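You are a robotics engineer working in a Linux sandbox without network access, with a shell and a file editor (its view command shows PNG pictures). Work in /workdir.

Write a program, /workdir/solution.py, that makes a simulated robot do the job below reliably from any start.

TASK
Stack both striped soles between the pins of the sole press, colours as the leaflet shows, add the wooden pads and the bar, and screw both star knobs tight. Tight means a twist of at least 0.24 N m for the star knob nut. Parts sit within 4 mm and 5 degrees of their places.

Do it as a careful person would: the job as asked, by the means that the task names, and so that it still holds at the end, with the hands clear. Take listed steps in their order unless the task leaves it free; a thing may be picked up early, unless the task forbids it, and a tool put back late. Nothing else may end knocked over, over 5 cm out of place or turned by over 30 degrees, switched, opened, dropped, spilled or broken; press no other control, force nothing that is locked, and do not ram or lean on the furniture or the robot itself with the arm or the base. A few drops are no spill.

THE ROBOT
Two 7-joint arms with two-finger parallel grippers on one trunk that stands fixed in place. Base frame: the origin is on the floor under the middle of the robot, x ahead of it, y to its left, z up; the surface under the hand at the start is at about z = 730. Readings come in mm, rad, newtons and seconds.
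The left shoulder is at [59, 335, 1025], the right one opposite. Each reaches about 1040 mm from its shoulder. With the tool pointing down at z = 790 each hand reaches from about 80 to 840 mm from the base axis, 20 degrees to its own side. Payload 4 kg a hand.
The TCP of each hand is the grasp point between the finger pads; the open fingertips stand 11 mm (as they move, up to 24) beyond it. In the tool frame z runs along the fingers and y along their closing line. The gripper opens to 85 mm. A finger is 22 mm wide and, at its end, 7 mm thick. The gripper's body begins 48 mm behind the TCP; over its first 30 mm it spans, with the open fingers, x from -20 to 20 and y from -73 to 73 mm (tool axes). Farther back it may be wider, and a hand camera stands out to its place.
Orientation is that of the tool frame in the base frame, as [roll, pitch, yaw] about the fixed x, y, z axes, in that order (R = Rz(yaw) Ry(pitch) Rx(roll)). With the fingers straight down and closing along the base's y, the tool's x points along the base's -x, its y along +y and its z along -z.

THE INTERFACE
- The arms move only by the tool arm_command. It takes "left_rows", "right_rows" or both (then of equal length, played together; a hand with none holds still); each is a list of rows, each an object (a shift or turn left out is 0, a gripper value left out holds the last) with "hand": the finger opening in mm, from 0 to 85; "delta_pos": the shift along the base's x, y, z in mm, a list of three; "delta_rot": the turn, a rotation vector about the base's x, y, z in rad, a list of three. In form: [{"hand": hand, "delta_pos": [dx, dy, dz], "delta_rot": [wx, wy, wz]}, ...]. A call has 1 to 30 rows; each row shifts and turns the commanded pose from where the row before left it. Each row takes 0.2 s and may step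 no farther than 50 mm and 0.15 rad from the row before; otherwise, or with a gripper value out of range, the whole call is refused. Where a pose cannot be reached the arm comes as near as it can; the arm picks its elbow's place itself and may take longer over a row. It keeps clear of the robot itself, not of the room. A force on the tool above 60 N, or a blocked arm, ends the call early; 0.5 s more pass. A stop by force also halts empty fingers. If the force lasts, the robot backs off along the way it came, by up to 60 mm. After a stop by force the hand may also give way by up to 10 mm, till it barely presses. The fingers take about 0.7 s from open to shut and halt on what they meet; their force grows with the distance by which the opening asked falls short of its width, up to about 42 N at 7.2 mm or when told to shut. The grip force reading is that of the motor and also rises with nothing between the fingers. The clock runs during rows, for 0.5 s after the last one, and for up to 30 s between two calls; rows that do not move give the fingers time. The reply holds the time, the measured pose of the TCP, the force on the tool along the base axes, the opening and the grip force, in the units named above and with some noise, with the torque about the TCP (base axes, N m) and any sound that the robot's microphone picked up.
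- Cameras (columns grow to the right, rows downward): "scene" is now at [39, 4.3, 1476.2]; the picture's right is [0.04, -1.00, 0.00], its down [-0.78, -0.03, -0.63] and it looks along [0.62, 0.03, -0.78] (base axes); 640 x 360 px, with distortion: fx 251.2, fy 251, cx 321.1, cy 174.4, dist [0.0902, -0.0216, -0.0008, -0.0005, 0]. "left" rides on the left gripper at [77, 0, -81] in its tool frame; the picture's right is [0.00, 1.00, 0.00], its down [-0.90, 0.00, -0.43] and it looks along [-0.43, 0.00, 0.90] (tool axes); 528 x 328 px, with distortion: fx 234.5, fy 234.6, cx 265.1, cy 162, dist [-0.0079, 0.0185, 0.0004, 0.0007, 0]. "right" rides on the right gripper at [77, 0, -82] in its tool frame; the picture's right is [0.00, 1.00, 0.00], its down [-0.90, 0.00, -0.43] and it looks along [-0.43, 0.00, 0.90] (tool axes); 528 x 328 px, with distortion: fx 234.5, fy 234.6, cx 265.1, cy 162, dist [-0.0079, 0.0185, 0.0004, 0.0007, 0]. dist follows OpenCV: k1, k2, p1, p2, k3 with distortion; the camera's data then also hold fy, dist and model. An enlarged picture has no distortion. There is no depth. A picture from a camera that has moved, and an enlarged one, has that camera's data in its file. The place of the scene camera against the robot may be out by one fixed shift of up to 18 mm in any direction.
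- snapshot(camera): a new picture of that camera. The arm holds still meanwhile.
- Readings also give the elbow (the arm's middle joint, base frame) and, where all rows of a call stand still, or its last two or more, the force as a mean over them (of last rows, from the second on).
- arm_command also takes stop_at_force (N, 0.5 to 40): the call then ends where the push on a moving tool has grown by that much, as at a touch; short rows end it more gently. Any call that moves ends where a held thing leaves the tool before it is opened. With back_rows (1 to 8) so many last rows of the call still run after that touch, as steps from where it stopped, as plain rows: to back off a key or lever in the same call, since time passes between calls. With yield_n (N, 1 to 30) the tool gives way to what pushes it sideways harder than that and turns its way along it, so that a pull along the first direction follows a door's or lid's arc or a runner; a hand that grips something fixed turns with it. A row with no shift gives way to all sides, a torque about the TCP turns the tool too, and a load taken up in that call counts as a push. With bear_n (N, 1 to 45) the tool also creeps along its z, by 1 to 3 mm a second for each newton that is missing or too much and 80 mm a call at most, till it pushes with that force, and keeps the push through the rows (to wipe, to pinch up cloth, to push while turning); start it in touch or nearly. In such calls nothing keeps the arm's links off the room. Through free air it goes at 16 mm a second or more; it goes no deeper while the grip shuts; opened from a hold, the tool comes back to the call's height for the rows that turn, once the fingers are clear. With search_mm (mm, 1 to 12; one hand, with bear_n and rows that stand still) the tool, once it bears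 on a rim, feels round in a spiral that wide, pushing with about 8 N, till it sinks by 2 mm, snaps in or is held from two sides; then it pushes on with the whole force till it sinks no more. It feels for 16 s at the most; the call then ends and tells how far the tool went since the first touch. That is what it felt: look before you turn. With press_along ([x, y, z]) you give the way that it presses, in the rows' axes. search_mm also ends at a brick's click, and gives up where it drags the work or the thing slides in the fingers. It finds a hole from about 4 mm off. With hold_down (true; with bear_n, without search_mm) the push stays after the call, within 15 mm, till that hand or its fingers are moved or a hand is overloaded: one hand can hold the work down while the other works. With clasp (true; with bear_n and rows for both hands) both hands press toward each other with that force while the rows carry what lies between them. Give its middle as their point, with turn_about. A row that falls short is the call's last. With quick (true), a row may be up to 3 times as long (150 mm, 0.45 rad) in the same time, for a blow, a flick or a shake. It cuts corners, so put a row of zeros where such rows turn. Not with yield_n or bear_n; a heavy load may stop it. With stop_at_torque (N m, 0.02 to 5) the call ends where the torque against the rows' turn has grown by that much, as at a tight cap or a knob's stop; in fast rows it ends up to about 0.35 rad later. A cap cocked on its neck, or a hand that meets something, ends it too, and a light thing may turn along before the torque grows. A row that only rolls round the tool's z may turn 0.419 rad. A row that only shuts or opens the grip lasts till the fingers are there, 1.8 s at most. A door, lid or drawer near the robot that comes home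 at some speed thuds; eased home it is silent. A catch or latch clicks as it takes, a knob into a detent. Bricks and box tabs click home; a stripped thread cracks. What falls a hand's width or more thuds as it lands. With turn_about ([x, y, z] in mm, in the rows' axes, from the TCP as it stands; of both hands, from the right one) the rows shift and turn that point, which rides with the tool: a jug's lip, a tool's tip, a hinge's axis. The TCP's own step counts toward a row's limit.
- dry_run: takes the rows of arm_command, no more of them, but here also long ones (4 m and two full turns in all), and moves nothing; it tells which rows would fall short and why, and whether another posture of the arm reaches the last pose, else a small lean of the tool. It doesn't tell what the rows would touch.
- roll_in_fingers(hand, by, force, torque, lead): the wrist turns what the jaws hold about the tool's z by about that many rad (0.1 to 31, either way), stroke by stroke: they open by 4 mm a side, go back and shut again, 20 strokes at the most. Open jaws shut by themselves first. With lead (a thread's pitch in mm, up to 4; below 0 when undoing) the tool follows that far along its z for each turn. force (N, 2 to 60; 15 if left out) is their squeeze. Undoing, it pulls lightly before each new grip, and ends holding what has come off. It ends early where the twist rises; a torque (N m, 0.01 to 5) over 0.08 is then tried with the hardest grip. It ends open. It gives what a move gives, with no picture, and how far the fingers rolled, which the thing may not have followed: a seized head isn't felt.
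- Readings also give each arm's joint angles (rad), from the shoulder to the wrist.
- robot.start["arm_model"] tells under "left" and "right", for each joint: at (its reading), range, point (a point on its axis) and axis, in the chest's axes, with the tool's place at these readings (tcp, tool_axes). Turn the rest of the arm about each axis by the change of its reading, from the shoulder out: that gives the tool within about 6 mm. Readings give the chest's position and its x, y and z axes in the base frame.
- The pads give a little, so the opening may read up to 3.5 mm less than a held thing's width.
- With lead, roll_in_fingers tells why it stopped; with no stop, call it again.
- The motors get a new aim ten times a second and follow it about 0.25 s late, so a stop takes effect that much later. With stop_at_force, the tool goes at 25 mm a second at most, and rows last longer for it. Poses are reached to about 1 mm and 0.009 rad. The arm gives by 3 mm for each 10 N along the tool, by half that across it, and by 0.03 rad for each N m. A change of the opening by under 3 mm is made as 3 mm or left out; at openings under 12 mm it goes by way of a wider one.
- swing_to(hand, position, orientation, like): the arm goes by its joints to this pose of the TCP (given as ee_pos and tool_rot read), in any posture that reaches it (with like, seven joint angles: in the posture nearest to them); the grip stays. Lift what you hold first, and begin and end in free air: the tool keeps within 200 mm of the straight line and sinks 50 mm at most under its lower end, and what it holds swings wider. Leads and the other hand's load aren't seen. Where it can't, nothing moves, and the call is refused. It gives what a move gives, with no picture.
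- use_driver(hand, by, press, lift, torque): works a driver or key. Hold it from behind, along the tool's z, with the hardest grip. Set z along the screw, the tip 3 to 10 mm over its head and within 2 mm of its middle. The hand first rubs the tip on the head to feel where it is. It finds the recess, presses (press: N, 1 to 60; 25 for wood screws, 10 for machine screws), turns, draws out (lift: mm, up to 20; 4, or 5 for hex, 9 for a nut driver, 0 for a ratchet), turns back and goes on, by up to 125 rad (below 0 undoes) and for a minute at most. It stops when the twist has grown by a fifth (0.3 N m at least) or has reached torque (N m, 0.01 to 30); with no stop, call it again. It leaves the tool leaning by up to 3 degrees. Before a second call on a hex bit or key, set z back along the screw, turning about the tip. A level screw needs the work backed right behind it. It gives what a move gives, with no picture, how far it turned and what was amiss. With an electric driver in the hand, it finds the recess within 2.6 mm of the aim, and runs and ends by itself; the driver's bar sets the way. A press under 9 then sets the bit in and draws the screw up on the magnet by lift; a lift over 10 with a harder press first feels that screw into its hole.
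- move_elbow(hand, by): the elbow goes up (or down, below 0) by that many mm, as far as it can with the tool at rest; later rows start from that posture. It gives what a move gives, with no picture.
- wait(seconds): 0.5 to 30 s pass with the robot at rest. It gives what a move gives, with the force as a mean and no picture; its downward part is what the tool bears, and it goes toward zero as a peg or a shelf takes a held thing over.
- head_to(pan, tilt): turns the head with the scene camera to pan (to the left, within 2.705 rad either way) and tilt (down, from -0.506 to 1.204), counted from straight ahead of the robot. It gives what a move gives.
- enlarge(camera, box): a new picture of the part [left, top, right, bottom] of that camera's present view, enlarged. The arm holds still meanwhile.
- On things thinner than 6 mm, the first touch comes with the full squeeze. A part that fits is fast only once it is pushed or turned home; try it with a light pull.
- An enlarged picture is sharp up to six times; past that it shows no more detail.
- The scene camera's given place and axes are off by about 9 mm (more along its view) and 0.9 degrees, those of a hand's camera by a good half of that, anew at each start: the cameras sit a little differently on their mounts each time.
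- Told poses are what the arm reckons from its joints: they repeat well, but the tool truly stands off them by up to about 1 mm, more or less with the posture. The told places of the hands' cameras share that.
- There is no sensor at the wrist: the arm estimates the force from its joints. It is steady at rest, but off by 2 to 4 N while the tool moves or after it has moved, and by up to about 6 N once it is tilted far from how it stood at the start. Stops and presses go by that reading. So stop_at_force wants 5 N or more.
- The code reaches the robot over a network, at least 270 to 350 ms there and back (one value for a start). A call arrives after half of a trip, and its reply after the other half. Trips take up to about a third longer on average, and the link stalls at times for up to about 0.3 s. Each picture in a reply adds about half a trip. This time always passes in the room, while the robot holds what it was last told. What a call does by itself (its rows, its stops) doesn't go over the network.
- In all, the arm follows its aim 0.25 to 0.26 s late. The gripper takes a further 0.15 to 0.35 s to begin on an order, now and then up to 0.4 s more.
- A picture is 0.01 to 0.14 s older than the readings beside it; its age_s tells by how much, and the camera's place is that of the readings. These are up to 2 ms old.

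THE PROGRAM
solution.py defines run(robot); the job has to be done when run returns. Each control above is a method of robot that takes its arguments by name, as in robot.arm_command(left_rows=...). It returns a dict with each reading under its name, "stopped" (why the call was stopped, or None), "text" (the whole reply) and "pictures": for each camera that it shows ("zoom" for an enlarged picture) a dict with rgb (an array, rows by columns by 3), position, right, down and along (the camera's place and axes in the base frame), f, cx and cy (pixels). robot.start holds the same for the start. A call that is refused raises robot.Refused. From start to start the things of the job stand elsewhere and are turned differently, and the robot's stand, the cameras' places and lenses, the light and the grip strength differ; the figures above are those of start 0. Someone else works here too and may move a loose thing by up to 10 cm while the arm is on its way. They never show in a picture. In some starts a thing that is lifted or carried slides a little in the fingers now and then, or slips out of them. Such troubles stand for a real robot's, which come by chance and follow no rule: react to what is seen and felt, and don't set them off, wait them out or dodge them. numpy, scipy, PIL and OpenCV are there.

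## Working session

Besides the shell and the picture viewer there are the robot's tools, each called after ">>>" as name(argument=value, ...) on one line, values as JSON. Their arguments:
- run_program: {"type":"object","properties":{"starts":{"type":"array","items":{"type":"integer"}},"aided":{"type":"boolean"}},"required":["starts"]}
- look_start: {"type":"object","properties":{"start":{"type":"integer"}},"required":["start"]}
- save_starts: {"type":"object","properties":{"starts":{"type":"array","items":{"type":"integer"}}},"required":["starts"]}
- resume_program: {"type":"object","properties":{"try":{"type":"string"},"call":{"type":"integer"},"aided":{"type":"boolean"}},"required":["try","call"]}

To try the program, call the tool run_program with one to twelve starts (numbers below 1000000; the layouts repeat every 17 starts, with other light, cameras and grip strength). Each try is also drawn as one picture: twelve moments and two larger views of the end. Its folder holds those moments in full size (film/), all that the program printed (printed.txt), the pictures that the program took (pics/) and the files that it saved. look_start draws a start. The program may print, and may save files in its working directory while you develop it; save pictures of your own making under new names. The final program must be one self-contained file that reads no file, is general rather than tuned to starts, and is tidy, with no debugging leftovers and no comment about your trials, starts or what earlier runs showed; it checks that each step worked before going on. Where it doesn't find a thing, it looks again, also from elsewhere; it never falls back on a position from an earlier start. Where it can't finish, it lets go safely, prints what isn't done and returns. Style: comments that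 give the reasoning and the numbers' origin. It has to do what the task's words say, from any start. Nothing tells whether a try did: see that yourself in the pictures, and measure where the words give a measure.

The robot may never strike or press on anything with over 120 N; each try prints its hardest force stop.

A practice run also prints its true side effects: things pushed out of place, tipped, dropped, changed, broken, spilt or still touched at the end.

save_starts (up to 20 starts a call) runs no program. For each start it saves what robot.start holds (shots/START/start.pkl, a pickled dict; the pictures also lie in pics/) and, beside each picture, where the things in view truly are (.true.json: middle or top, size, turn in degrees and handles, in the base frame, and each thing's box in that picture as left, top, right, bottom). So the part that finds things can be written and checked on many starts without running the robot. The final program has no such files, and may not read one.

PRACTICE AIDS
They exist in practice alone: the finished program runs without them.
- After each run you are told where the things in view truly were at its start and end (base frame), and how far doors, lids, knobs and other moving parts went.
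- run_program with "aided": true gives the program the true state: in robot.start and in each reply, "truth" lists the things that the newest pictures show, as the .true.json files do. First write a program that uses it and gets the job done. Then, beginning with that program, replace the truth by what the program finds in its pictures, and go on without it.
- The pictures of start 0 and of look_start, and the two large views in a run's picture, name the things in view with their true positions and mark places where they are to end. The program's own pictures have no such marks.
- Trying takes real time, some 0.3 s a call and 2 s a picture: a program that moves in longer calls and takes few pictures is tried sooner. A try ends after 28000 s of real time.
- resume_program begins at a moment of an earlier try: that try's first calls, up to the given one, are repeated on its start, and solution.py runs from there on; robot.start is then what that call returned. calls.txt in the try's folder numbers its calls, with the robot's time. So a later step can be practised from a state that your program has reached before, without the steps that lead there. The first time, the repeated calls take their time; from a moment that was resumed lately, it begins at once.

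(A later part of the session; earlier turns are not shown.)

```bash
cd /workdir && cat dev/a_things.py dev/b_vision.py
```

```text
"""Stacks two striped soles in the sole press, adds the pads and the bar, and tightens both knobs.

Every thing is found by its outline: a coarse search in a picture redrawn as seen from above, then
a fit of the thing's edges to the picture. The clearances (0.8 mm at the pins and the studs) are
smaller than the errors of the told poses, so each part is lined up from a picture that shows both
the part in the fingers and the press: what is wrong with that camera's place then cancels.

Units are mm, rad and N. Poses are 4 x 4 matrices in the base frame.
"""
from collections import namedtuple
from dataclasses import dataclass
from itertools import product

import cv2
import numpy as np
from scipy.interpolate import CubicSpline
from scipy.optimize import least_squares
from scipy.spatial.transform import Rotation


# ------------------------------------------------------------------------------------ poses

def shift(x=0.0, y=0.0, z=0.0):
    pose = np.eye(4)
    pose[:3, 3] = x, y, z
    return pose


def turn(x=0.0, y=0.0, z=0.0):
    """The turn given by a rotation vector."""
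    pose = np.eye(4)
    pose[:3, :3] = Rotation.from_rotvec([x, y, z]).as_matrix()
    return pose


def inverse(pose):
    return np.linalg.inv(pose)


def apply(pose, points):
    return np.asarray(points, float) @ pose[:3, :3].T + pose[:3, 3]


def corners_of(low, high):
    return np.array(list(product(*zip(low, high))))


def rotvec(pose):
    return Rotation.from_matrix(pose[:3, :3]).as_rotvec()


def difference(a, b):
    """The shift and the turn that take pose a to pose b, in a's axes."""
    step = inverse(a) @ b
    return np.r_[step[:3, 3], rotvec(step)]


def stepped(pose, step):
    """The counterpart of difference."""
    return pose @ shift(*step[:3]) @ turn(*step[3:])


def yaw_of(pose):
    return np.arctan2(pose[1, 0], pose[0, 0])


def tilt_of(pose):
    return np.arccos(np.clip(pose[2, 2], -1, 1))


def distance(a, b):
    return np.linalg.norm(a[:3, 3] - b[:3, 3])


def levelled(pose):
    return shift(*pose[:3, 3]) @ turn(z=yaw_of(pose))


def raised(pose, by):
    return shift(z=by) @ pose


def wrapped(angle, period=2 * np.pi):
    return (angle + period / 2) % period - period / 2


# ----------------------------------------------------------------------------------- things
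# All sizes are measured from enlarged hand camera pictures taken from several sides. A thing's
# origin is the middle of its top face. The press has x toward the toes and y to the left.

TABLE_Z = 730.0
COLOURS = ("black", "orange", "white", "blue", "yellow")  # the leaflet's steps 2 to 6, bottom first
PLATE_SIZE, PLATE_HEIGHT, SLAT_HEIGHT = (188.0, 268.0), 12.0, 12.0
LAYER_HEIGHT, PAD_HEIGHT = 6.0, 14.0
SOLE_Y = 47.6  # each sole's middle lies this far to its side of the plate's middle
PIN_HEIGHT, PIN_RADIUS = 42.0, 3.0
RIGHT_PINS = ((-70.5, -67.1), (-70.0, -29.4), (32.9, -80.3), (36.7, -14.5), (69.1, -60.8), (72.5, -23.6))
STUD_Y, STUD_HEIGHT, STUD_RADIUS, STUD_PITCH = 116.0, 76.0, 4.0, 1.25  # M8
BAR_SIZE, BAR_HEIGHT, BAR_HOLE_RADIUS = (26.0, 262.0), 14.0, 4.75
KNOB_HEIGHT, STAR_HEIGHT, KNOB_HOLE_RADIUS = 21.0, 13.5, 4.25
THREAD_LENGTH = 7.7  # a knob slides onto its stud up to this far from the bar
TIGHT = 0.24  # N m, from the task

# The right sole's outline, anticlockwise, x toward the toe; the left one is its mirror image.
SOLE_OUTLINE = np.array([
    (73.1, 16.6), (67.3, 23.2), (59.0, 27.0), (50.0, 28.9), (41.0, 29.4), (31.9, 28.5),
    (23.1, 26.5), (14.5, 23.8), (6.1, 20.7), (-2.3, 17.7), (-10.8, 15.3), (-19.5, 14.5),
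    (-28.3, 15.3), (-37.0, 17.0), (-45.8, 18.9), (-55.0, 19.6), (-64.2, 17.3), (-71.3, 11.5),
    (-74.4, 3.2), (-74.3, -5.8), (-71.0, -13.7), (-64.6, -18.7), (-56.5, -21.0), (-47.8, -21.9),
    (-38.7, -22.2), (-29.7, -22.4), (-20.8, -23.2), (-12.0, -24.4), (-3.1, -25.8), (5.7, -27.4),
    (14.6, -28.8), (23.5, -29.4), (32.2, -28.9), (40.8, -27.2), (49.0, -24.1), (56.6, -19.8),
    (63.1, -14.4), (68.7, -8.1), (73.0, -0.4), (74.7, 8.1)])

# The columns of an outline, which has one row for each of its points.
POINT, OUTWARD, WALL, PAINTED = slice(0, 3), slice(3, 6), 6, 7


def outline(xy, wall, painted=False):
    """A closed edge with the material on its left, over a side wall that goes `wall` mm down."""
    along = np.roll(xy, -1, 0) - np.roll(xy, 1, 0)
    along /= np.linalg.norm(along, axis=1, keepdims=True)
    one = np.ones(len(xy))
    return np.c_[xy, 0 * one, along[:, 1], -along[:, 0], 0 * one, wall * one, painted * one]


def sole_outline(side, wall, painted=False):
    corners = SOLE_OUTLINE if side < 0 else SOLE_OUTLINE[::-1] * [1, -1]
    curve = CubicSpline(np.arange(len(corners) + 1), np.r_[corners, corners[:1]], bc_type="periodic")
    return outline(curve(np.arange(0, len(corners), 0.25)), wall, painted)


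def box_outline(size, wall, spacing):
    corners = np.array([(1, -1), (1, 1), (-1, 1), (-1, -1)]) * np.array(size) / 2
    sides = []
    for a, b in zip(corners, np.roll(corners, -1, 0)):
        length = np.linalg.norm(b - a)
        xy = np.linspace(a, b, max(int(length / spacing), 12))
        sides.append(outline(xy, wall)[1:-1])  # the corners are rounded
    return np.vstack(sides)


def hole_outline(y, radius):
    angle = np.linspace(2 * np.pi, 0, 24, endpoint=False)
    return outline(np.c_[radius * np.cos(angle), y + radius * np.sin(angle)], 0.0)


def knob_outline():
    angle = np.linspace(0, 2 * np.pi, 80, endpoint=False)
    radius = 16.7 + 1.75 * np.cos(5 * angle)  # five lobes, one of them on the x axis
    star = outline(np.c_[radius * np.cos(angle), radius * np.sin(angle)], STAR_HEIGHT)
    return np.r_[star, hole_outline(0.0, KNOB_HOLE_RADIUS)]


def painted_sole(side):
    """The white line on the plate: 1.5 mm wide, just inside the sole's edge."""
    line = sole_outline(side, 0.0, painted=True)[::2]
    line[:, POINT] += [0, side * SOLE_Y, 0] - 0.75 * line[:, OUTWARD]
    return line


# place: the pose of the fingertips' middle, x along the pads; width: the thing's, between them;
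# shut: the opening to ask for; leans, rolls: the turns of the hand that it allows, about the
# closing line and across it; offsets: the shifts along x that it allows.
Handle = namedtuple("Handle", "place width shut leans rolls offsets", defaults=((0.0,), (0.0,), (0.0,)))
# edges: its outline; spots: (x, y, colour) on its top; period: the turn after which it looks alike.
Thing = namedtuple("Thing", "name edges spots height period handle", defaults=(None,))


def sole_part(side, colour):
    """A pad or a layer. Both are taken at the waist, where there are no pins."""
    leans = np.linspace(-0.42, 0.42, 13)
    if colour == "wood":
        name, height = "pad", PAD_HEIGHT
        # Here the edges are parallel over the 22 mm of a finger, so that the grip cannot twist it.
        handle = Handle(shift(-25.2, side * 3.2, 3.5 - height) @ turn(z=side * 0.066), 39.8, 0.0, leans)
    else:
        name, height = colour + " layer", LAYER_HEIGHT
        # Foam squeezes out of a shallow grip, so the tips go below its bottom, 3 mm clear of the
        # slat under its heel. On so thin a thing the jaws first shut with their full force, to
        # 28 mm. Asked for more than that, they spring back and may lose it; 28 mm holds with 16 N.
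        handle = Handle(shift(-23.2, side * 3.4, -1.5 - height) @ turn(z=side * 0.066), 39.8, 28.0, leans)
    spots = [(x, 0, colour) for x in (-55, -30, 0, 25, 50)]
    return Thing(("left " if side > 0 else "right ") + name, sole_outline(side, height), spots, height,
                 2 * np.pi, handle)


def squeezed(thing, gap):
    """The thing as it looks between fingers with that gap: foam gets narrower all along."""
    if not thing.handle.shut:
        return thing
    place, edges = thing.handle.place, thing.edges.copy()
    narrower = np.diag([1, min((gap - 0.5) / thing.handle.width, 1), 1, 1])
    edges[:, POINT] = apply(place @ narrower @ inverse(place), edges[:, POINT])
    return thing._replace(edges=edges)


PLATE_EDGES = box_outline(PLATE_SIZE, PLATE_HEIGHT, 5.0)
PRESS = Thing("press", np.r_[PLATE_EDGES, painted_sole(1), painted_sole(-1)],
              [(x, y, "green") for x in (-50, 50) for y in (-105, 0, 105)], PLATE_HEIGHT, 2 * np.pi)
# The bar lies behind the press, often beyond the reach of an upright hand.
BAR = Thing("bar", np.r_[box_outline(BAR_SIZE, BAR_HEIGHT, 3.0), hole_outline(STUD_Y, BAR_HOLE_RADIUS),
                         hole_outline(-STUD_Y, BAR_HOLE_RADIUS)],
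            [(0, STUD_Y, "hole"), (0, -STUD_Y, "hole"), (0, 0, "grey")], BAR_HEIGHT, np.pi,
            Handle(shift(z=1.5 - BAR_HEIGHT) @ turn(z=np.pi / 2), BAR_SIZE[0], 0.0,
                   np.linspace(-0.64, 0.64, 9), np.linspace(-0.21, 0.21, 7), np.linspace(-36, 36, 7)))
# The pads close on the star's lobes, alike from all sides. The hand has to be upright, since it
# turns the knob about its own axis.
KNOB = Thing("knob", knob_outline(), [(x, y, "black") for x in (-7, 7) for y in (-7, 7)], KNOB_HEIGHT,
             2 * np.pi / 5, Handle(shift(z=1.5 - STAR_HEIGHT), 34.3, 0.0))


def press_tops():
    """Points on the upper edges of the press itself: what a hand from above may hit."""
    posts = [(x, side * y, PIN_HEIGHT, PIN_RADIUS) for x, y in RIGHT_PINS for side in (1, -1)]
    posts += [(0, side * STUD_Y, STUD_HEIGHT, STUD_RADIUS) for side in (1, -1)]
    rims = [(x + radius * np.cos(angle), y + radius * np.sin(angle), z)
            for x, y, z, radius in posts for angle in np.arange(8) * np.pi / 4]
    return np.r_[PLATE_EDGES[:, POINT], rims]


# --------------------------------------------------------------------------------- pictures

def camera_pose(picture):
    pose = shift(*picture["position"])
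    axes = np.c_[picture["right"], picture["down"], picture["along"]]
    pose[:3, :3] = Rotation.from_matrix(axes).as_matrix()
    return pose


def enlarged(robot, camera, pose, points):
    """A new picture, as much enlarged as still shows the points to the camera at that pose."""
    lens = robot.start["pictures"][camera]
    size = np.array(lens["rgb"].shape[1::-1], float)
    local = apply(inverse(pose), points)
    uv = np.clip(local[:, :2] / np.maximum(local[:, 2:], 1.0) * lens["f"] + [lens["cx"], lens["cy"]], 0, size)
    half = size / 2 * max(*(np.ptp(uv, axis=0) / size), 1 / 6)  # past six times there is no more detail
    middle = np.clip((uv.min(0) + uv.max(0)) / 2, half, size - half)
    box = np.round(np.r_[middle - half, middle + half]).tolist()
    return robot.enlarge(camera=camera, box=box)["pictures"]["zoom"]


def around(thing, pose, margin):
    """The corners of a box round the thing."""
    x, y = np.abs(thing.edges[:, :2]).max(0) + margin
    return apply(pose, corners_of((-x, -y, -thing.height), (x, y, 0)))


def sample(image, uv):
    uv = uv.astype(np.float32)
    return cv2.remap(image, uv[..., 0], uv[..., 1], cv2.INTER_LINEAR, borderMode=cv2.BORDER_REPLICATE)


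def greys(rgb):
    """The unsaturated, not too dark pixels: mostly the table."""
    pixels = rgb.reshape(-1, 3)
    chosen = (pixels.min(1) > 0.75 * pixels.max(1)) & (pixels.max(1) > 60)
    return pixels[chosen] if chosen.any() else pixels


def colour_cast(picture):
    grey = greys(cv2.GaussianBlur(picture["rgb"].astype(np.float32), (0, 0), 2))
    return np.median(grey / grey.mean(1, keepdims=True), 0)


class View:
    """An undistorted picture, the camera's pose, and the pixels that the own fingers hide."""

    def __init__(self, picture, pose, cast, blockers=()):
        self.rgb = (picture["rgb"] / cast).astype(np.float32)
        self.pose, self.f = pose, picture["f"]
        self.centre = np.array([picture["cx"], picture["cy"]])
        self.smooth = cv2.GaussianBlur(self.rgb, (0, 0), 1.0)
        self.slope_v, self.slope_u = np.gradient(self.smooth, axis=(0, 1))
        self.grain = np.median(np.linalg.norm(self.slope_u, axis=2))
        # The table's brightness lies between these; floor, shadows and white things are grey too.
        self.table = np.percentile(greys(self.smooth).max(1), (50, 85))
        self.free = np.zeros(self.rgb.shape[:2], np.float32)
        self.free[3:-3, 3:-3] = 1
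        for corners in blockers:
            cv2.fillConvexPoly(self.free, cv2.convexHull(self.project(corners).astype(np.int32)), 0)

    def local(self, points):
        return (points - self.pose[:3, 3]) @ self.pose[:3, :3]

    def project(self, points):
        local = self.local(points)
        return local[..., :2] / np.maximum(local[..., 2:], 1.0) * self.f + self.centre

    def pixel_size(self, points):
        return np.maximum(self.local(points)[..., 2], 1.0) / self.f

    def sees(self, uv):
        return sample(self.free, uv.reshape(len(uv), -1, 2)).reshape(uv.shape[:-1]) > 0.99


def colour_mask(rgb, colour, table):
    """Which pixels have the colour; `table` is the range of the table's brightness in that picture."""
    hue, saturation, value = cv2.split(cv2.cvtColor(rgb, cv2.COLOR_RGB2HSV))
    if colour == "hole":  # a dark spot of some 10 mm, in a top view with 2 mm pixels
        return value < 0.8 * cv2.morphologyEx(value, cv2.MORPH_CLOSE, np.ones((8, 8), np.uint8))
    brownish = (12 < hue) & (hue < 39)
    # Orange and wood share their hue; their saturations are about 0.77 and 0.55.
    return {"black": (saturation < 0.3) & (value < 0.65 * table[1]),
            "white": (saturation < 0.17) & (value > 0.9 * table[0]),
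            "grey": saturation < 0.25,
            "blue": (195 < hue) & (hue < 235) & (saturation > 0.4),
            "yellow": (40 < hue) & (hue < 70) & (saturation > 0.35),
            "orange": brownish & (saturation > 0.665),
            "wood": brownish & (0.35 < saturation) & (saturation <= 0.665),
            "green": (95 < hue) & (hue < 185) & (saturation > 0.09)}[colour]


# --------------------------------------------------------------------- fitting an outline

Edges = namedtuple("Edges", "points target normal pixel wall painted found")
Fit = namedtuple("Fit", "pose support")


def find_edges(view, edges, pose, reach):
    """Seeks the picture's edge within `reach` mm of each visible point of the outline."""
    points, outward = edges[:, POINT], edges[:, OUTWARD]
    uv = view.project(apply(pose, points))
    along = view.project(apply(pose, points + 0.1 * np.cross([0, 0, 1], outward))) - uv
    along /= np.linalg.norm(along, axis=1, keepdims=True) + 1e-9
    normal = np.c_[-along[:, 1], along[:, 0]]
    pixel = view.pixel_size(apply(pose, points))
    # A side wall that faces the camera has two edges. Far apart, each is sought by itself; close
    # together, the one that is found may be either.
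    foot = points - edges[:, [WALL]] * [0, 0, 1]
    wall = np.maximum(((view.project(apply(pose, foot)) - uv) * normal).sum(1), 0) * pixel
    apart = wall > 2 * reach + 3 * pixel
    wall[apart] = 0
    points = np.r_[points, foot[apart]]
    rows = np.r_[np.arange(len(edges)), np.flatnonzero(apart)]
    uv = view.project(apply(pose, points)) + (normal * (wall / pixel / 2)[:, None])[rows]
    span = ((reach + wall / 2) / pixel + 1.5)[rows]
    seen = view.sees(uv) & view.sees(uv - normal[rows] * span[:, None])
    if not seen.any():
        return None
    points, rows, uv, span = points[seen], rows[seen], uv[seen], span[seen]
    along, normal, painted = along[rows], normal[rows], edges[rows, PAINTED] > 0

    offsets = np.linspace(-1, 1, 41) * span[:, None]
    line = uv[:, None] + normal[:, None] * offsets[..., None]
    slope = 0
    for aside in (-2, 0, 2):  # a mean along the edge, against the grain
        at = line + aside * along[:, None]
        slope += (sample(view.slope_u, at) * normal[:, None, [0]]
                  + sample(view.slope_v, at) * normal[:, None, [1]]) / 3
    brightness = sample(view.smooth, line).min(2)
    ridge = (brightness - brightness.min(1, keepdims=True)) / 3
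    strength = np.where(painted[:, None], ridge, np.linalg.norm(slope, axis=2))
    before, middle, after = strength[:, :-2], strength[:, 1:-1], strength[:, 2:]
    # The faces are plain, so the first clear edge from the inside is the thing's own; later ones
    # belong to its shadow or to what lies behind it.
    least = np.maximum(np.where(painted, 0.9, 0.35) * strength.max(1), 2.0 * view.grain)
    peaks = (middle > before) & (middle >= after) & (middle > least[:, None])
    first = np.arange(len(rows)), peaks.argmax(1)
    bend = np.minimum(before[first] - 2 * middle[first] + after[first], -1e-6)
    between = np.clip((before[first] - after[first]) / (2 * bend), -1, 1)
    offset = offsets[:, 1:-1][first] + between * span / 20
    target = uv + normal * offset[:, None]
    return Edges(points, target, normal, pixel[rows], wall[rows], painted, peaks.any(1) & view.sees(target))


def edge_misses(view, found, pose):
    """How far (mm) each edge lies outside the outline, and how a step of the pose changes that."""
    world = apply(pose, found.points)
    local = view.local(world)
    misses = ((found.target - view.project(world)) * found.normal).sum(1) * found.pixel
    misses -= found.wall * (misses > found.wall / 2)
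    depthwise = -(found.normal * local[:, :2]).sum(1) / local[:, 2]
    by_shift = np.c_[found.normal, depthwise] @ view.pose[:3, :3].T @ pose[:3, :3]
    # Blur and glare make all edges of a thing seem a little further out or in: the last column.
    return misses, np.c_[by_shift, np.cross(found.points, by_shift), found.pixel * ~found.painted]


def shows_colour(view, thing, pose):
    """Whether most of the thing's top, as far as it is in view, has its colour."""
    spots = [spot for spot in thing.spots if spot[2] != "hole"]
    uv = view.project(apply(pose, [(x, y, 0) for x, y, _ in spots]))
    right = colour_mask(sample(view.smooth, uv[:, None]), spots[0][2], view.table)[:, 0]
    seen = view.sees(uv)
    return 2 * (right & seen).sum() >= seen.sum()


def fit(views, thing, guess, spread, reach=6.0, locked=(0, 0, 0)):
    """Refines a pose. `spread` is how far the guess may be off: (xy, z, tilt, yaw).

    `locked` is an axis of the thing about which it cannot have turned. The support is the share
    of the visible outline that has an edge where it should.
    """
    xy, z, tilt, yaw = spread
    stiffness = np.diag(1 / np.array([xy, xy, z, tilt, tilt, yaw, 0.15]) ** 2)
    stiffness[3:6, 3:6] += np.outer(locked, locked) / 0.001 ** 2
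    pose, swell = guess, 0.0
    for reach in np.r_[np.geomspace(reach, 1.0, 5), 1.0]:
        edges = [(view, found) for view in views if (found := find_edges(view, thing.edges, pose, reach))]
        if sum(len(found.points) for _, found in edges) < len(thing.edges) / 4:
            return Fit(guess, 0.0)
        found = Edges(*map(np.concatenate, zip(*(found for _, found in edges))))
        tolerance = np.sqrt((reach / 3) ** 2 + (0.5 * found.pixel) ** 2 + (found.wall / 3) ** 2)
        for _ in range(4):
            misses, slopes = map(np.concatenate, zip(*(edge_misses(*each, pose) for each in edges)))
            misses -= swell * slopes[:, 6]
            weights = found.found / (tolerance ** 2 * (1 + (misses / tolerance) ** 2) ** 2)
            step = np.linalg.solve(
                slopes.T * weights @ slopes + stiffness,
                slopes.T * weights @ misses - stiffness @ np.r_[difference(guess, pose), swell])
            pose, swell = stepped(pose, step[:6]), swell + step[6]
    support = np.mean(found.found & (abs(misses) < 1.5 * tolerance))
    return Fit(pose, support * shows_colour(views[0], thing, pose))


# -------------------------------------------------------------------- searching a picture

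def search(view, thing, plane, radius, count=4):
    """Poses, best first, at which the thing may lie with its top in the plane, near its origin."""
    step = 2.0
    size = int(np.abs(thing.edges[:, :2]).max() * 1.25 / step) + 2
    half = int(radius / step) + size
    ticks = np.arange(-half, half + 1) * step
    grid = apply(plane, np.stack(np.meshgrid(ticks, ticks, [0], indexing="ij"), -1)[:, :, 0])
    uv = view.project(grid)
    seen = view.sees(uv)
    if not seen.any():
        return []
    blur = max(0.4 * step / np.median(view.pixel_size(grid)[seen]), 0.6)
    top = sample(cv2.GaussianBlur(view.rgb, (0, 0), blur), uv)
    masks = {colour: cv2.dilate((colour_mask(top, colour, view.table) & seen).astype(np.uint8), np.ones((3, 3)))
             for *_, colour in thing.spots}
    # Edge directions as doubled angles, so that light-on-dark and dark-on-light count alike, and
    # with their strength capped, so that a faint outline beats a few strong stray lines.
    slope_x, slope_y = np.gradient(np.log(top + 20), axis=(0, 1))
    field = ((slope_x + 1j * slope_y) ** 2).sum(2) * seen
    field /= abs(field) + 0.003
    field = cv2.GaussianBlur(np.dstack([field.real, field.imag]).astype(np.float32), (0, 0), 1.0)

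    best = np.zeros((2 * (half - size) + 1,) * 2, np.float32)
    best_yaw = best.copy()
    for yaw in np.arange(-thing.period / 2, thing.period / 2, min(3.0 / (size * step), 0.1) * 1.6):
        facing = turn(z=yaw)
        cells = np.round(apply(facing, thing.edges[:, POINT])[:, :2] / step).astype(int) + size
        outward = apply(facing, thing.edges[:, OUTWARD])
        doubled = (outward[:, 0] + 1j * outward[:, 1]) ** 2 / len(cells)
        template = np.zeros((2 * size + 1, 2 * size + 1, 2), np.float32)
        np.add.at(template, tuple(cells.T), np.c_[doubled.real, doubled.imag])
        right_colour = 0.0
        for x, y, colour in thing.spots:
            i, j = np.round(apply(facing, [x, y, 0])[:2] / step).astype(int) + size
            right_colour += masks[colour][i:i + len(best), j:j + len(best)] / len(thing.spots)
        score = cv2.matchTemplate(field, template, cv2.TM_CCORR) * right_colour ** 2 * (right_colour > 0.55)
        best_yaw[score > best] = yaw
        best = np.maximum(best, score)

    poses = []
    while len(poses) < count and best.max() > 0.12:
        i, j = np.unravel_index(best.argmax(), best.shape)
        poses.append(plane @ shift(ticks[i + size], ticks[j + size]) @ turn(z=best_yaw[i, j]))
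        best[max(i - 6, 0):i + 7, max(j - 6, 0):j + 7] = 0
    return poses


# On a thing, 80 % and more of the outline has an edge; on shadows, slats or its mirror image, 55 %.
CLEAR_SUPPORT, GOOD_SUPPORT = 0.8, 0.68
PRESS_SUPPORT = 0.55  # its pins and studs hide a part of its lines; a wrong fit has 35 %
NOTHING = Fit(None, 0.0)


def best_of(fits):
    return max(fits, key=lambda found: found.support, default=NOTHING)


def seek(view, thing, planes, radius, spread):
    """The best fit of the thing about one of the planes; a clear one ends the search."""
    best = NOTHING
    for plane in planes:
        best = best_of([best] + [fit([view], thing, pose, spread) for pose in search(view, thing, plane, radius)])
        if best.support >= CLEAR_SUPPORT:
            break
    return best
```

```bash
cd /workdir && cat dev/c_arm.py
```

```text
# ------------------------------------------------------------------------------------- arms

class Setback(Exception):
    """A step did not work; it can be begun anew after another look."""


class Failure(Exception):
    """The job cannot be finished."""


DOWN = turn(x=np.pi)  # fingers down, the camera on the side of +x
SHOULDER = np.array([59.0, 335.0, 1025.0])
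WRIST_BEHIND_TCP = 309.5  # from the arm model, as is the stretched arm's 735 mm to the wrist
WRIST_REACH = 724.0
WRIST_TURN = 2.8  # the last joint ends at 3.05
# Elbow up and the last joint near its middle; the left arm's joints count as the right one's mirrored.
PARK_JOINTS = [-0.4, 0.2, -0.1, 1.8, 0.0, 1.1, 0.0]
# The hand as boxes, measured in the hand camera's pictures. A finger and its links: the half width
# along x, from and to how far outward of the pad's face, from and to how far back from the tip.
FINGER = ((11, 0, 7.5, 0, 38), (8, 7, 14, 18, 40), (12, 0, 34, 38, 50), (12, 0, 46, 50, 90), (20, -5, 15, 47, 80))
PALM = ((-24, -37, -90), (24, 37, -47))
HAND_CAMERA = ((49, -28, -110), (105, 28, -54))  # round a 42 mm cube that stands askew


def hand_pose(position, lean_x, lean_y, heading):
    return shift(*position) @ turn(lean_x, lean_y) @ turn(z=heading) @ DOWN


def attitude(pose):
    """The counterpart of hand_pose: the hand's lean about the base's x and y, and its heading."""
    x, y, z = pose[:3, 2]
    lean = np.array([y, -x]) / np.sinc(np.arccos(np.clip(-z, -1, 1)) / np.pi)
    return np.r_[lean, yaw_of(turn(*-lean) @ pose)]


def fingertip(gap):
    """How far the tips stand beyond the TCP: they swing on links, from 11 mm open to 24 mm shut."""
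    return np.sqrt(57.15 ** 2 - (gap / 2 - 4.9) ** 2) - 32.4


def gripper_boxes(gap):
    """The fingers and the palm in the tool frame, each box as its lowest and its highest corner."""
    tip = fingertip(gap)
    return [np.sort([(-half_width, side * (gap / 2 + inner), tip - front),
                     (half_width, side * (gap / 2 + outer), tip - back)], axis=0)
            for side in (1, -1) for half_width, inner, outer, front, back in FINGER] + [np.array(PALM)]


def hand_boxes(gap):
    return gripper_boxes(gap) + [np.array(HAND_CAMERA)]


def columns(tops):
    """Points, 5 mm apart, all the way from the tops down to the table."""
    points = np.vstack([tops - [0, 0, depth] for depth in np.arange(0, tops[:, 2].max() - TABLE_Z, 5)])
    return points[points[:, 2] > TABLE_Z]


def clearance(boxes, tool, points, asides=(0.0,)):
    """How close the hand's boxes come to the points, for each shift of it along the closing line."""
    local = apply(inverse(tool), points)
    least = np.full(len(asides), np.inf)
    for low, high in boxes:
        near = local[((low - 10 < local) & (local < high + 10)).all(1)]
        near = near - np.outer(asides, [0, 1, 0])[:, None]
        gaps = np.linalg.norm(near - np.clip(near, low, high), axis=2)
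        least = np.minimum(least, gaps.min(1, initial=np.inf))
    return least


def most_room(boxes, tool, points):
    """The room round the hand and its pose, moved off centre if it has less than 4 mm.

    The bar may lie only 10 mm from the plate, and a finger is 7.5 mm thick.
    """
    asides = np.linspace(-5, 5, 21)
    rooms = clearance(boxes, tool, points, asides)
    best = np.argmax(np.minimum(rooms, 4) - 0.01 * abs(asides))
    return rooms[best], tool @ shift(y=asides[best])


class Arm:
    """One arm with its camera, and where the press stands as this arm reckons."""

    def __init__(self, robot, side):
        self.robot, self.side, self.name = robot, side, "left" if side > 0 else "right"
        self.shoulder = SHOULDER * [1, side, 1]
        self.reading = robot.start
        self.pose = self.told_pose()
        picture = robot.start["pictures"][self.name]
        self.cast = colour_cast(picture)
        self.mount = self.told_mount = inverse(self.pose) @ camera_pose(picture)
        self.press = None
        self.parked = False

    def told_pose(self):
        pose = shift(*self.reading[self.name + "_ee_pos"])
        pose[:3, :3] = Rotation.from_euler("xyz", self.reading[self.name + "_tool_rot"]).as_matrix()
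        return pose

    @property
    def gap(self):
        return self.reading[self.name + "_finger_gap"]

    @property
    def joints(self):
        return np.array(self.reading[self.name + "_joint angles"])

    @property
    def twist(self):
        """The torque against a clockwise turn, seen from above."""
        return self.reading[self.name + "_ft_torque"][2]

    @property
    def squeezes(self):
        return self.reading[self.name + "_finger_force"] > 1.5

    def holds(self, thing):
        """Foam leaves about the gap that was asked for, as does air; the grip force tells them apart."""
        return self.squeezes and abs(self.gap - (thing.handle.shut or thing.handle.width)) < 4

    def to_wrist(self, pose):
        return apply(pose, [0, 0, -WRIST_BEHIND_TCP]) - self.shoulder

    def bearing(self, pose):
        x, y, _ = self.to_wrist(pose)
        return np.arctan2(y, x)

    def wrist_turn(self, pose):
        """About the last joint's angle: the hand's heading against that of the arm."""
        return wrapped(attitude(pose)[2] - self.bearing(pose))

    def reaches(self, pose):
        return np.linalg.norm(self.to_wrist(pose)) < WRIST_REACH and abs(self.wrist_turn(pose)) < WRIST_TURN

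    def drawn_in(self, pose):
        """The pose, shifted toward the shoulder if it would stretch the arm out."""
        x, y, z = self.to_wrist(pose)
        excess = max(1 - np.sqrt((WRIST_REACH + 4) ** 2 - z ** 2) / np.hypot(x, y), 0)
        return shift(-excess * x, -excess * y) @ pose

    def rows_to(self, goal, step):
        """A straight way with gentle ends, turning the way round that the wrist allows."""
        start = self.pose
        change = attitude(goal) - attitude(start)
        wound = -self.side * self.joints[6]  # tells on which side of half a turn the wrist stands
        wound += wrapped(self.wrist_turn(start) - wound)
        change[2] = self.wrist_turn(goal) - wound + self.bearing(goal) - self.bearing(start)
        length = max(distance(start, goal) / step, np.linalg.norm(change) / 0.13)
        count = int(length) + 3 if length > 1 else 1
        speeds = np.minimum(np.minimum(np.arange(count), np.arange(count)[::-1]) + 1, 3)
        way = [start] + [self.drawn_in(hand_pose((start + share * (goal - start))[:3, 3],
                                                 *attitude(start) + share * change))
                         for share in np.cumsum(speeds) / speeds.sum()]
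        return [{"delta_pos": (after - before)[:3, 3].tolist(),
                 "delta_rot": rotvec(after @ inverse(before)).tolist()} for before, after in zip(way, way[1:])]

    def command(self, rows, **options):
        """Returns why the rows were stopped, or None."""
        self.parked = False
        for first in range(0, len(rows), 30):
            self.reading = self.robot.arm_command(**{self.name + "_rows": rows[first:first + 30]}, **options)
            if self.reading["stopped"]:
                break
        self.pose = self.told_pose()
        return self.reading["stopped"]

    def move(self, goal, step=42.0, opening=None):
        """Through free air, with at most `step` mm in a row."""
        rows = self.rows_to(goal, step)
        if opening is not None:
            rows[0]["hand"] = opening
        stopped = self.command(rows)
        if stopped or distance(self.pose, goal) > 5:
            raise Setback(f"the {self.name} arm did not arrive ({stopped or 'out of reach'})")
        self.pose = goal

    def feel(self, goal, force=8.0, step=3.0):
        """Slowly, stopping at a touch; returns how many mm were left to go then.

        The force reading is off by up to 4 N on the move, so 8 N is a touch for sure. The stop
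        comes 0.25 s late, which at 3 mm a row adds about 12 N.
        """
        if self.command(self.rows_to(goal, step), stop_at_force=force):
            return distance(self.pose, goal)
        self.pose = goal
        return 0.0

    def grip(self, opening):
        self.command([{"hand": opening}])

    def screw(self, depth):
        """Screws a knob down by so many mm, or till the twist rises; returns the mm and whether it rose."""
        done = 0.0
        for _ in range(8):  # a call makes about two turns
            angle = min((depth - done) / STUD_PITCH * 2 * np.pi, 31)
            if angle < 0.3:
                break
            self.reading = self.robot.roll_in_fingers(hand=self.name, by=angle, lead=STUD_PITCH, torque=0.4)
            self.pose = self.told_pose()
            done += self.reading["fingers rolled"] / (2 * np.pi) * STUD_PITCH
            if self.reading["stopped"]:
                return done, True
        return done, False

    def rise(self, z):
        if self.pose[2, 3] < z:
            self.command(self.rows_to(self.drawn_in(raised(self.pose, z - self.pose[2, 3])), 20.0))

    def park(self):
        """Beside the work, where the arm hides nothing from the scene camera."""
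        if self.parked:
            return
        goal = hand_pose((380, self.side * 500, 990), 0, 0, self.side * 0.4)
        self.rise(TABLE_Z + 130)
        if abs(self.joints - PARK_JOINTS)[[0, 2, 4]].max() > 1.3:  # a posture that rows would not undo
            self.swing(goal)
        self.move(goal)
        self.parked = True

    def swing(self, goal):
        try:
            self.reading = self.robot.swing_to(
                hand=self.name, position=goal[:3, 3].tolist(), like=PARK_JOINTS,
                orientation=Rotation.from_matrix(goal[:3, :3]).as_euler("xyz").tolist())
            self.pose = self.told_pose()
        except self.robot.Refused:
            print(f"The {self.name} arm keeps its posture.")

    def look(self, points, blockers=()):
        picture = enlarged(self.robot, self.name, self.pose @ self.mount, points)
        # The camera's told place is steadier than the TCP's reading.
        self.pose = camera_pose(picture) @ inverse(self.told_mount)
        fingers = [apply(self.pose, corners_of(*box)) for box in gripper_boxes(self.gap)]
        return View(picture, self.pose @ self.mount, self.cast, fingers + list(blockers))

    def viewpoint(self, point, away, heading=0.0, sideways=0.0, inward=0.0):
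        """A pose with the point in the picture's middle, leaning inward as far as the reach needs."""
        x, y, _ = point - self.shoulder
        for lean in np.arange(inward, 1.0, 0.05):
            facing = turn(z=np.arctan2(y, x)) @ turn(sideways, -lean, 0) @ turn(z=heading) @ DOWN
            # The fingers stand in the picture's lower half: aim a little below the point.
            pose = shift(*point - apply(facing @ self.mount, [0, -0.12 * away, away])) @ facing
            if self.reaches(pose):
                return pose
        raise Setback(f"the {self.name} arm cannot look at {np.round(point)}")

    def calibrate(self, press):
        """Finds the camera's true mount and the press from views with the hand turned and tilted.

        The mount is off by up to 7 mm. That error turns with the hand, while the press stands
        still; the turns show it sideways, the tilts along the hand.
        """
        views = ((0, 0, 0), (1.5, 0, 0), (0.5, 0.5, 0), (-0.5, -0.5, 0), (-1.5, 0, 0), (0, 0, 0.6))
        told_mounts, sightings = [], []
        for heading, sideways, inward in views:
            self.move(self.viewpoint(press[:3, 3], 235, heading, sideways, inward), opening=85)
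            told = self.told_pose()
            view = self.look(around(PRESS, press, 35))
            told_mounts.append(difference(self.told_mount, inverse(told) @ self.pose @ self.told_mount))
            found = seek(view, PRESS, [press], 40, (8, 8, 0.03, 0.05))
            if found.support >= PRESS_SUPPORT:
                press = levelled(found.pose)
                sightings.append((view.pose @ inverse(self.mount) @ self.told_mount, inverse(view.pose) @ found.pose))
        if len(sightings) < len(views) - 1:
            raise Setback(f"the {self.name} camera does not make out the press")
        press[2, 3] = TABLE_Z + PLATE_HEIGHT

        def misfit(steps):
            # Weights: the scatter of one view, the mount's told error, and a level press on the table.
            errors = [difference(stepped(press, steps[6:]), stepped(camera, steps[:6]) @ seen)
                      / [0.3, 0.3, 0.5, 0.004, 0.004, 0.002] for camera, seen in sightings]
            return np.r_[np.ravel(errors), steps / [5, 5, 5, 0.01, 0.01, 0.01, 50, 50, 1, 0.002, 0.002, 1]]

        steps = least_squares(misfit, np.zeros(12), loss="soft_l1", x_scale=([1] * 3 + [0.005] * 3) * 2).x
        self.told_mount = stepped(self.told_mount, np.median(told_mounts, 0))
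        self.mount, self.press = stepped(self.told_mount, steps[:6]), stepped(press, steps[6:])
        self.pose = self.told_pose()
```

```bash
cd /workdir && cat -n dev/d_job.py | sed -n 1,280p
```

```text
     1	# -------------------------------------------------------------------------------- the job
     2	
     3	TRAVEL_HEIGHT = STUD_HEIGHT + 18  # over the plate, for the fingertips and what they carry
     4	ATTEMPTS = 8
     5	# How far a guess may be off, as (xy, z, tilt, yaw), for a thing that lies flat at a known height,
     6	# that lies about so, that has fallen, and that is held.
     7	FLAT, LYING = (6.0, 0.03, 0.0005, 0.1), (6.0, 6.0, 0.1, 0.1)
     8	FALLEN, HELD = (8.0, 15.0, 0.25, 0.15), (4.0, 3.0, 0.1, 0.05)
     9	
    10	
    11	@dataclass(eq=False)
    12	class Part:
    13	    name: str
    14	    thing: Thing
    15	    side: int  # the side of the press that it belongs to; 0 for the middle
    16	    seat: np.ndarray  # its final pose in the press's frame
    17	    entry: float  # the height over the plate at which it meets its pins or studs
    18	    pose: np.ndarray = None  # where it was last seen
    19	    lost: bool = True  # whether it has to be sought anew
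    20	    arm: Arm = None  # the arm that put it in
    21	    done: bool = False
    22	
    23	
    24	# hold: the tool's pose in the thing's frame; roll: what the pick adds; seat: as that arm reckons.
    25	Grip = namedtuple("Grip", "arm hold roll seat")
    26	# What a hand has taken, where that lay, and how it is held.
    27	Load = namedtuple("Load", "arm part home hold")
    28	
    29	
    30	def parts_in_order():
    31	    parts, top = [], 0.0
    32	    for colour in COLOURS + ("wood",):
    33	        things = {side: sole_part(side, colour) for side in (1, -1)}
    34	        top += things[1].height
    35	        parts += [Part(thing.name, thing, side, shift(0, side * SOLE_Y, top), PIN_HEIGHT)
    36	                  for side, thing in things.items()]
    37	    top += BAR_HEIGHT
    38	    parts.append(Part("bar", BAR, 0, shift(z=top), STUD_HEIGHT))
    39	    return parts + [Part(name, KNOB, side, shift(0, side * STUD_Y, top + KNOB_HEIGHT), STUD_HEIGHT)
    40	                    for name, side in (("left knob", 1), ("right knob", -1))]
    41	
    42	
    43	def opening_for(thing):
    44	    """6 mm to spare at each finger: enough for the aim, and clear of the things next to it."""
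    45	    return thing.handle.width + 12
    46	
    47	
    48	def alike(thing):
    49	    """The turns about its own axis that leave the thing as it was."""
    50	    return [turn(z=angle) for angle in np.arange(0, 2 * np.pi - 0.01, thing.period)]
    51	
    52	
    53	def turned_like(thing, pose, other):
    54	    """Of the poses that look alike, the one that is turned most nearly as the other."""
    55	    return min((pose @ same for same in alike(thing)), key=lambda each: np.linalg.norm(difference(other, each)[3:]))
    56	
    57	
    58	def apart(thing, a, b):
    59	    """The greatest distance of a point of the thing between two poses: sideways, and in height."""
    60	    steps = apply(turned_like(thing, a, b), thing.edges[:, POINT]) - apply(b, thing.edges[:, POINT])
    61	    sideways = steps.mean(0, keepdims=True) if thing is KNOB else steps  # its turn is of no account
    62	    return np.linalg.norm(sideways[:, :2], axis=1).max(), abs(steps[:, 2]).max()
    63	
    64	
    65	def holds(thing):
    66	    """Every way to hold the thing, as (cost, hold, roll); upright and in the middle costs nothing."""
    67	    handle = thing.handle
    68	    tip, open_tip = fingertip(handle.shut or handle.width), fingertip(opening_for(thing))
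    69	    for flip, lean, roll, offset in product((0, np.pi), handle.leans, handle.rolls, handle.offsets):
    70	        # The lowest corner of the tips stays at the handle's depth, however the hand is tilted.
    71	        lift = 11 * np.sin(abs(lean)) + max(
    72	            (opening_for(thing) / 2 + 7.5) * np.sin(abs(roll)) - (tip - open_tip), 0)
    73	        tips = handle.place @ turn(z=flip) @ shift(offset, 0, lift)
    74	        hold = tips @ DOWN @ turn(y=lean) @ shift(z=-tip)
    75	        yield 4 * abs(lean) + 25 * abs(roll) + abs(offset) / 20, hold, tips @ turn(x=roll) @ inverse(tips)
    76	
    77	
    78	class Job:
    79	    def __init__(self, robot):
    80	        self.robot = robot
    81	        self.arms = [Arm(robot, side) for side in (1, -1)]
    82	        self.parts = parts_in_order()
    83	        self.scene_cast = colour_cast(robot.start["pictures"]["scene"])
    84	        self.scene_camera = None  # in the press's frame
    85	        self.press = None
    86	        self.load = None
    87	
    88	    def park(self, but=None):
    89	        for arm in self.arms:
    90	            if arm is not but:
    91	                arm.park()
    92	
    93	    def over(self, tool, z):
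    94	        """The tool's pose, raised so that what is at height z under it clears the studs."""
    95	        return raised(tool, max(self.press[2, 3] + TRAVEL_HEIGHT - z, 15))
    96	
    97	    # ---- finding
    98	
    99	    def scene(self, camera, points):
   100	        return View(enlarged(self.robot, "scene", camera, points), camera, self.scene_cast)
   101	
   102	    def find_press(self):
   103	        """Finds the press with the scene camera, and then places all three cameras by it."""
   104	        self.park()
   105	        z = TABLE_Z + PLATE_HEIGHT
   106	        for pan in (0.0, 0.4, -0.4):
   107	            self.robot.head_to(pan=pan, tilt=0.9)
   108	            camera = camera_pose(self.robot.snapshot(camera="scene")["pictures"]["scene"])
   109	            middle = turn(z=pan) @ shift(610, 0, z)
   110	            view = self.scene(camera, apply(middle, list(product((-210, 210), (-300, 300), [0]))))
   111	            found = seek(view, PRESS, [middle], 250, (8, 8, 0.015, 0.1))
   112	            if found.support >= PRESS_SUPPORT:
   113	                break
   114	        else:
   115	            raise Setback("the press is not in view")
   116	        view = self.scene(camera, around(PRESS, found.pose, 25))
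   117	        self.scene_camera = inverse(fit([view], PRESS, found.pose, (8, 15, 0.015, 0.05), reach=4).pose) @ camera
   118	        for arm in self.arms:
   119	            arm.calibrate(shift(*found.pose[:2, 3], z) @ turn(z=yaw_of(found.pose)))
   120	            arm.park()
   121	        self.press = self.arms[0].press
   122	
   123	    def twins(self, part):
   124	        """A box round the other knob, so that it is not taken for this one."""
   125	        return [around(other.thing, other.pose, 0) for other in self.parts
   126	                if other.thing is part.thing and other is not part and not other.lost]
   127	
   128	    def survey(self, parts):
   129	        """Looks for the parts with the scene camera: each on its own side first, then everywhere."""
   130	        self.park()
   131	        camera, pictures = self.press @ self.scene_camera, {}
   132	        for part in parts:
   133	            home = 0 if part.thing is KNOB else part.side
   134	            for area in sorted((0, 1, -1), key=lambda area: abs(area - home)):
   135	                middle = self.press @ shift(y=area * 320)  # the rests stand about so far aside
   136	                if area not in pictures:
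   137	                    corners = apply(middle, list(product((-290, 290), (-270, 270), [0])))
   138	                    pictures[area] = enlarged(self.robot, "scene", camera, corners)
   139	                view = View(pictures[area], camera, self.scene_cast, self.twins(part))
   140	                top = raised(middle, part.thing.height - (0 if area else PLATE_HEIGHT))
   141	                found = seek(view, part.thing, [top], 280, (6.0, 4.0, 0.03, 0.1))
   142	                if found.support >= GOOD_SUPPORT:
   143	                    part.pose, part.lost = found.pose, False
   144	                    break
   145	
   146	    def overlook(self, part, point):
   147	        """Looks for the part round a point with a hand camera; it may lie askew on other things."""
   148	        arm = self.arms[0 if point[1] > 0 else 1]
   149	        self.park(but=arm)
   150	        ground = shift(point[0], point[1], self.press[2, 3])
   151	        arm.move(arm.viewpoint(ground[:3, 3], 270), opening=85)
   152	        view = arm.look(apply(ground, list(product((-180, 180), (-180, 180), [0]))), self.twins(part))
   153	        level = [raised(ground, part.thing.height + z) for z in (-6, 18, 42)]
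   154	        askew = [raised(ground, 25) @ turn(tilt * np.cos(way), tilt * np.sin(way))
   155	                 for tilt in (0.3, 0.6) for way in np.arange(6) * np.pi / 3]
   156	        found = seek(view, part.thing, level + askew, 130, FALLEN)
   157	        if found.support >= GOOD_SUPPORT:
   158	            part.pose, part.lost = found.pose, False
   159	
   160	    def find(self, part):
   161	        """Round the place where it was last, then from the head, then all over the table."""
   162	        if part.pose is not None:
   163	            self.overlook(part, part.pose[:3, 3])
   164	        if part.lost:
   165	            self.survey([part])
   166	        for y, x in product((0, 200, -200, 400, -400), (-110, 90)):
   167	            if part.lost:
   168	                self.overlook(part, apply(self.press, [x, y, 0]))
   169	        if part.lost:
   170	            raise Failure(f"the {part.name} is nowhere to be seen")
   171	
   172	    def look_at(self, arm, part, radius):
   173	        """Updates the pose of a part under the hand; returns how far it is from where it was."""
   174	        thing, guess = part.thing, part.pose
   175	        view = arm.look(around(thing, guess, radius), self.twins(part))
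   176	        # On the slats, which are as high as the plate, or on the table.
   177	        heights = [arm.press[2, 3] + thing.height - drop for drop in (0, PLATE_HEIGHT)]
   178	        found = fit([view], thing, guess, LYING)
   179	        if found.support < CLEAR_SUPPORT:
   180	            planes = [guess] + [shift(*guess[:2, 3], z) for z in heights]
   181	            found = best_of([found, seek(view, thing, planes, radius, LYING)])
   182	        if found.support < GOOD_SUPPORT:
   183	            part.lost = True
   184	            raise Setback("it is not where it was")
   185	        found = fit([view], thing, turned_like(thing, found.pose, guess), LYING, reach=2.5)
   186	        # One picture gives the height only to a few mm; if the part lies flat, the surface gives it.
   187	        z = min(heights + [(arm.press @ part.seat)[2, 3]], key=lambda z: abs(found.pose[2, 3] - z))
   188	        level = raised(levelled(found.pose), z - found.pose[2, 3])
   189	        if apart(thing, found.pose, level)[1] < 10:
   190	            flat = fit([view], thing, level, FLAT, reach=3)
   191	            if flat.support >= max(found.support - 0.12, GOOD_SUPPORT):
   192	                found = flat
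   193	        part.pose = found.pose
   194	        return max(apart(thing, part.pose, guess))
   195	
   196	    # ---- picking
   197	
   198	    def grips(self, part):
   199	        """Every arm and hold that reach both the part and its seat, as (cost, grip)."""
   200	        thing = part.thing
   201	        for arm, (cost, hold, roll), same in product(self.arms, holds(thing), alike(thing)):
   202	            pick = self.over(part.pose @ same @ roll @ hold, part.pose[2, 3] - thing.height)
   203	            if not arm.reaches(pick):
   204	                continue
   205	            for seat in (arm.press @ part.seat @ other for other in alike(thing)):
   206	                place = self.over(seat @ same @ hold, seat[2, 3] - thing.height)
   207	                if arm.reaches(place):
   208	                    effort = 0.3 * (abs(arm.wrist_turn(pick)) + abs(arm.wrist_turn(place)))
   209	                    yield cost + effort + (arm.side == -part.side), Grip(arm, same @ hold, same @ roll @ same.T, seat)
   210	
   211	    def obstacles(self, press, near):
   212	        """Points on the press and on the parts, as far as they are within a hand's reach of `near`."""
   213	        tops = np.vstack([apply(press, press_tops())] + [
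   214	            apply(part.pose, part.thing.edges[::2, POINT]) for part in self.parts if not part.lost])
   215	        return columns(tops[np.linalg.norm((tops - near[:3, 3])[:, :2], axis=1) < 150])
   216	
   217	    def choose_grip(self, part):
   218	        """The cheapest grip, counting in what it lacks of 5 mm of room round the open hand."""
   219	        at_part, at_seat = (self.obstacles(self.press, pose) for pose in (part.pose, self.press @ part.seat))
   220	        boxes = hand_boxes(opening_for(part.thing))
   221	        best, least = None, np.inf
   222	        for cost, grip in sorted(self.grips(part), key=lambda option: option[0]):
   223	            if cost >= least:
   224	                break
   225	            room = min(most_room(boxes, part.pose @ grip.roll @ grip.hold, at_part)[0],
   226	                       clearance(boxes, grip.seat @ grip.hold, at_seat)[0])
   227	            cost += 0.25 * max(5 - room, 0) ** 2 + 10 * (room < 0.5)
   228	            if cost < least:
   229	                best, least = grip, cost
   230	        if best is None:
   231	            part.lost = True
   232	            raise Setback("it lies out of reach")
   233	        return best
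   234	
   235	    def approach(self, part):
   236	        """Brings a hand over the part, until a look confirms the pose that the grip was chosen for."""
   237	        for allowed in (5, 10, 10, 10):
   238	            grip = self.choose_grip(part)
   239	            self.park(but=grip.arm)
   240	            grip.arm.move(self.over(part.pose @ grip.roll @ grip.hold, part.pose[2, 3] - part.thing.height),
   241	                          opening=opening_for(part.thing))
   242	            if self.look_at(grip.arm, part, 110) < allowed:
   243	                return grip
   244	        raise Setback("it does not lie still")
   245	
   246	    @staticmethod
   247	    def reach_round(arm, goal, height):
   248	        """Lowers the open fingers round a thing; after a touch, once more a little to each side."""
   249	        for aside in (0.0, 1.2, -1.2):
   250	            aim = goal @ shift(y=aside)
   251	            if aside:
   252	                arm.move(raised(aim, height + 5))
   253	            short = arm.feel(aim)
   254	            if short <= 3:
   255	                if short:  # the tips stand on what the thing lies on, and shutting pushes them out further
   256	                    arm.move(raised(arm.pose, 2))
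   257	                return
   258	        raise Setback("the fingers met something")
   259	
   260	    def pick(self, part, grip):
   261	        arm, thing = grip.arm, part.thing
   262	        arm.move(raised(part.pose @ grip.roll @ grip.hold, thing.height + 14), step=20)
   263	        if self.look_at(arm, part, 25) > 8:
   264	            raise Setback("it has moved")
   265	        _, goal = most_room(hand_boxes(opening_for(thing)), part.pose @ grip.roll @ grip.hold,
   266	                            self.obstacles(arm.press, part.pose))
   267	        self.reach_round(arm, goal, thing.height)
   268	        arm.grip(thing.handle.shut)
   269	        home = goal @ inverse(grip.hold)  # it gives way to the shutting fingers
   270	        self.load = Load(arm, part, home, inverse(home) @ arm.pose)
   271	        self.check_held()
   272	        if arm.feel(raised(arm.pose, 12), force=20):
   273	            raise Setback("it does not come along")
   274	        arm.move(self.over(arm.pose, part.pose[2, 3] - thing.height + 12), step=20)
   275	        self.check_held()
   276	
   277	    def check_held(self):
   278	        if not self.load.arm.holds(self.load.part.thing):
   279	            raise Setback("the fingers do not hold it")
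   280	
```

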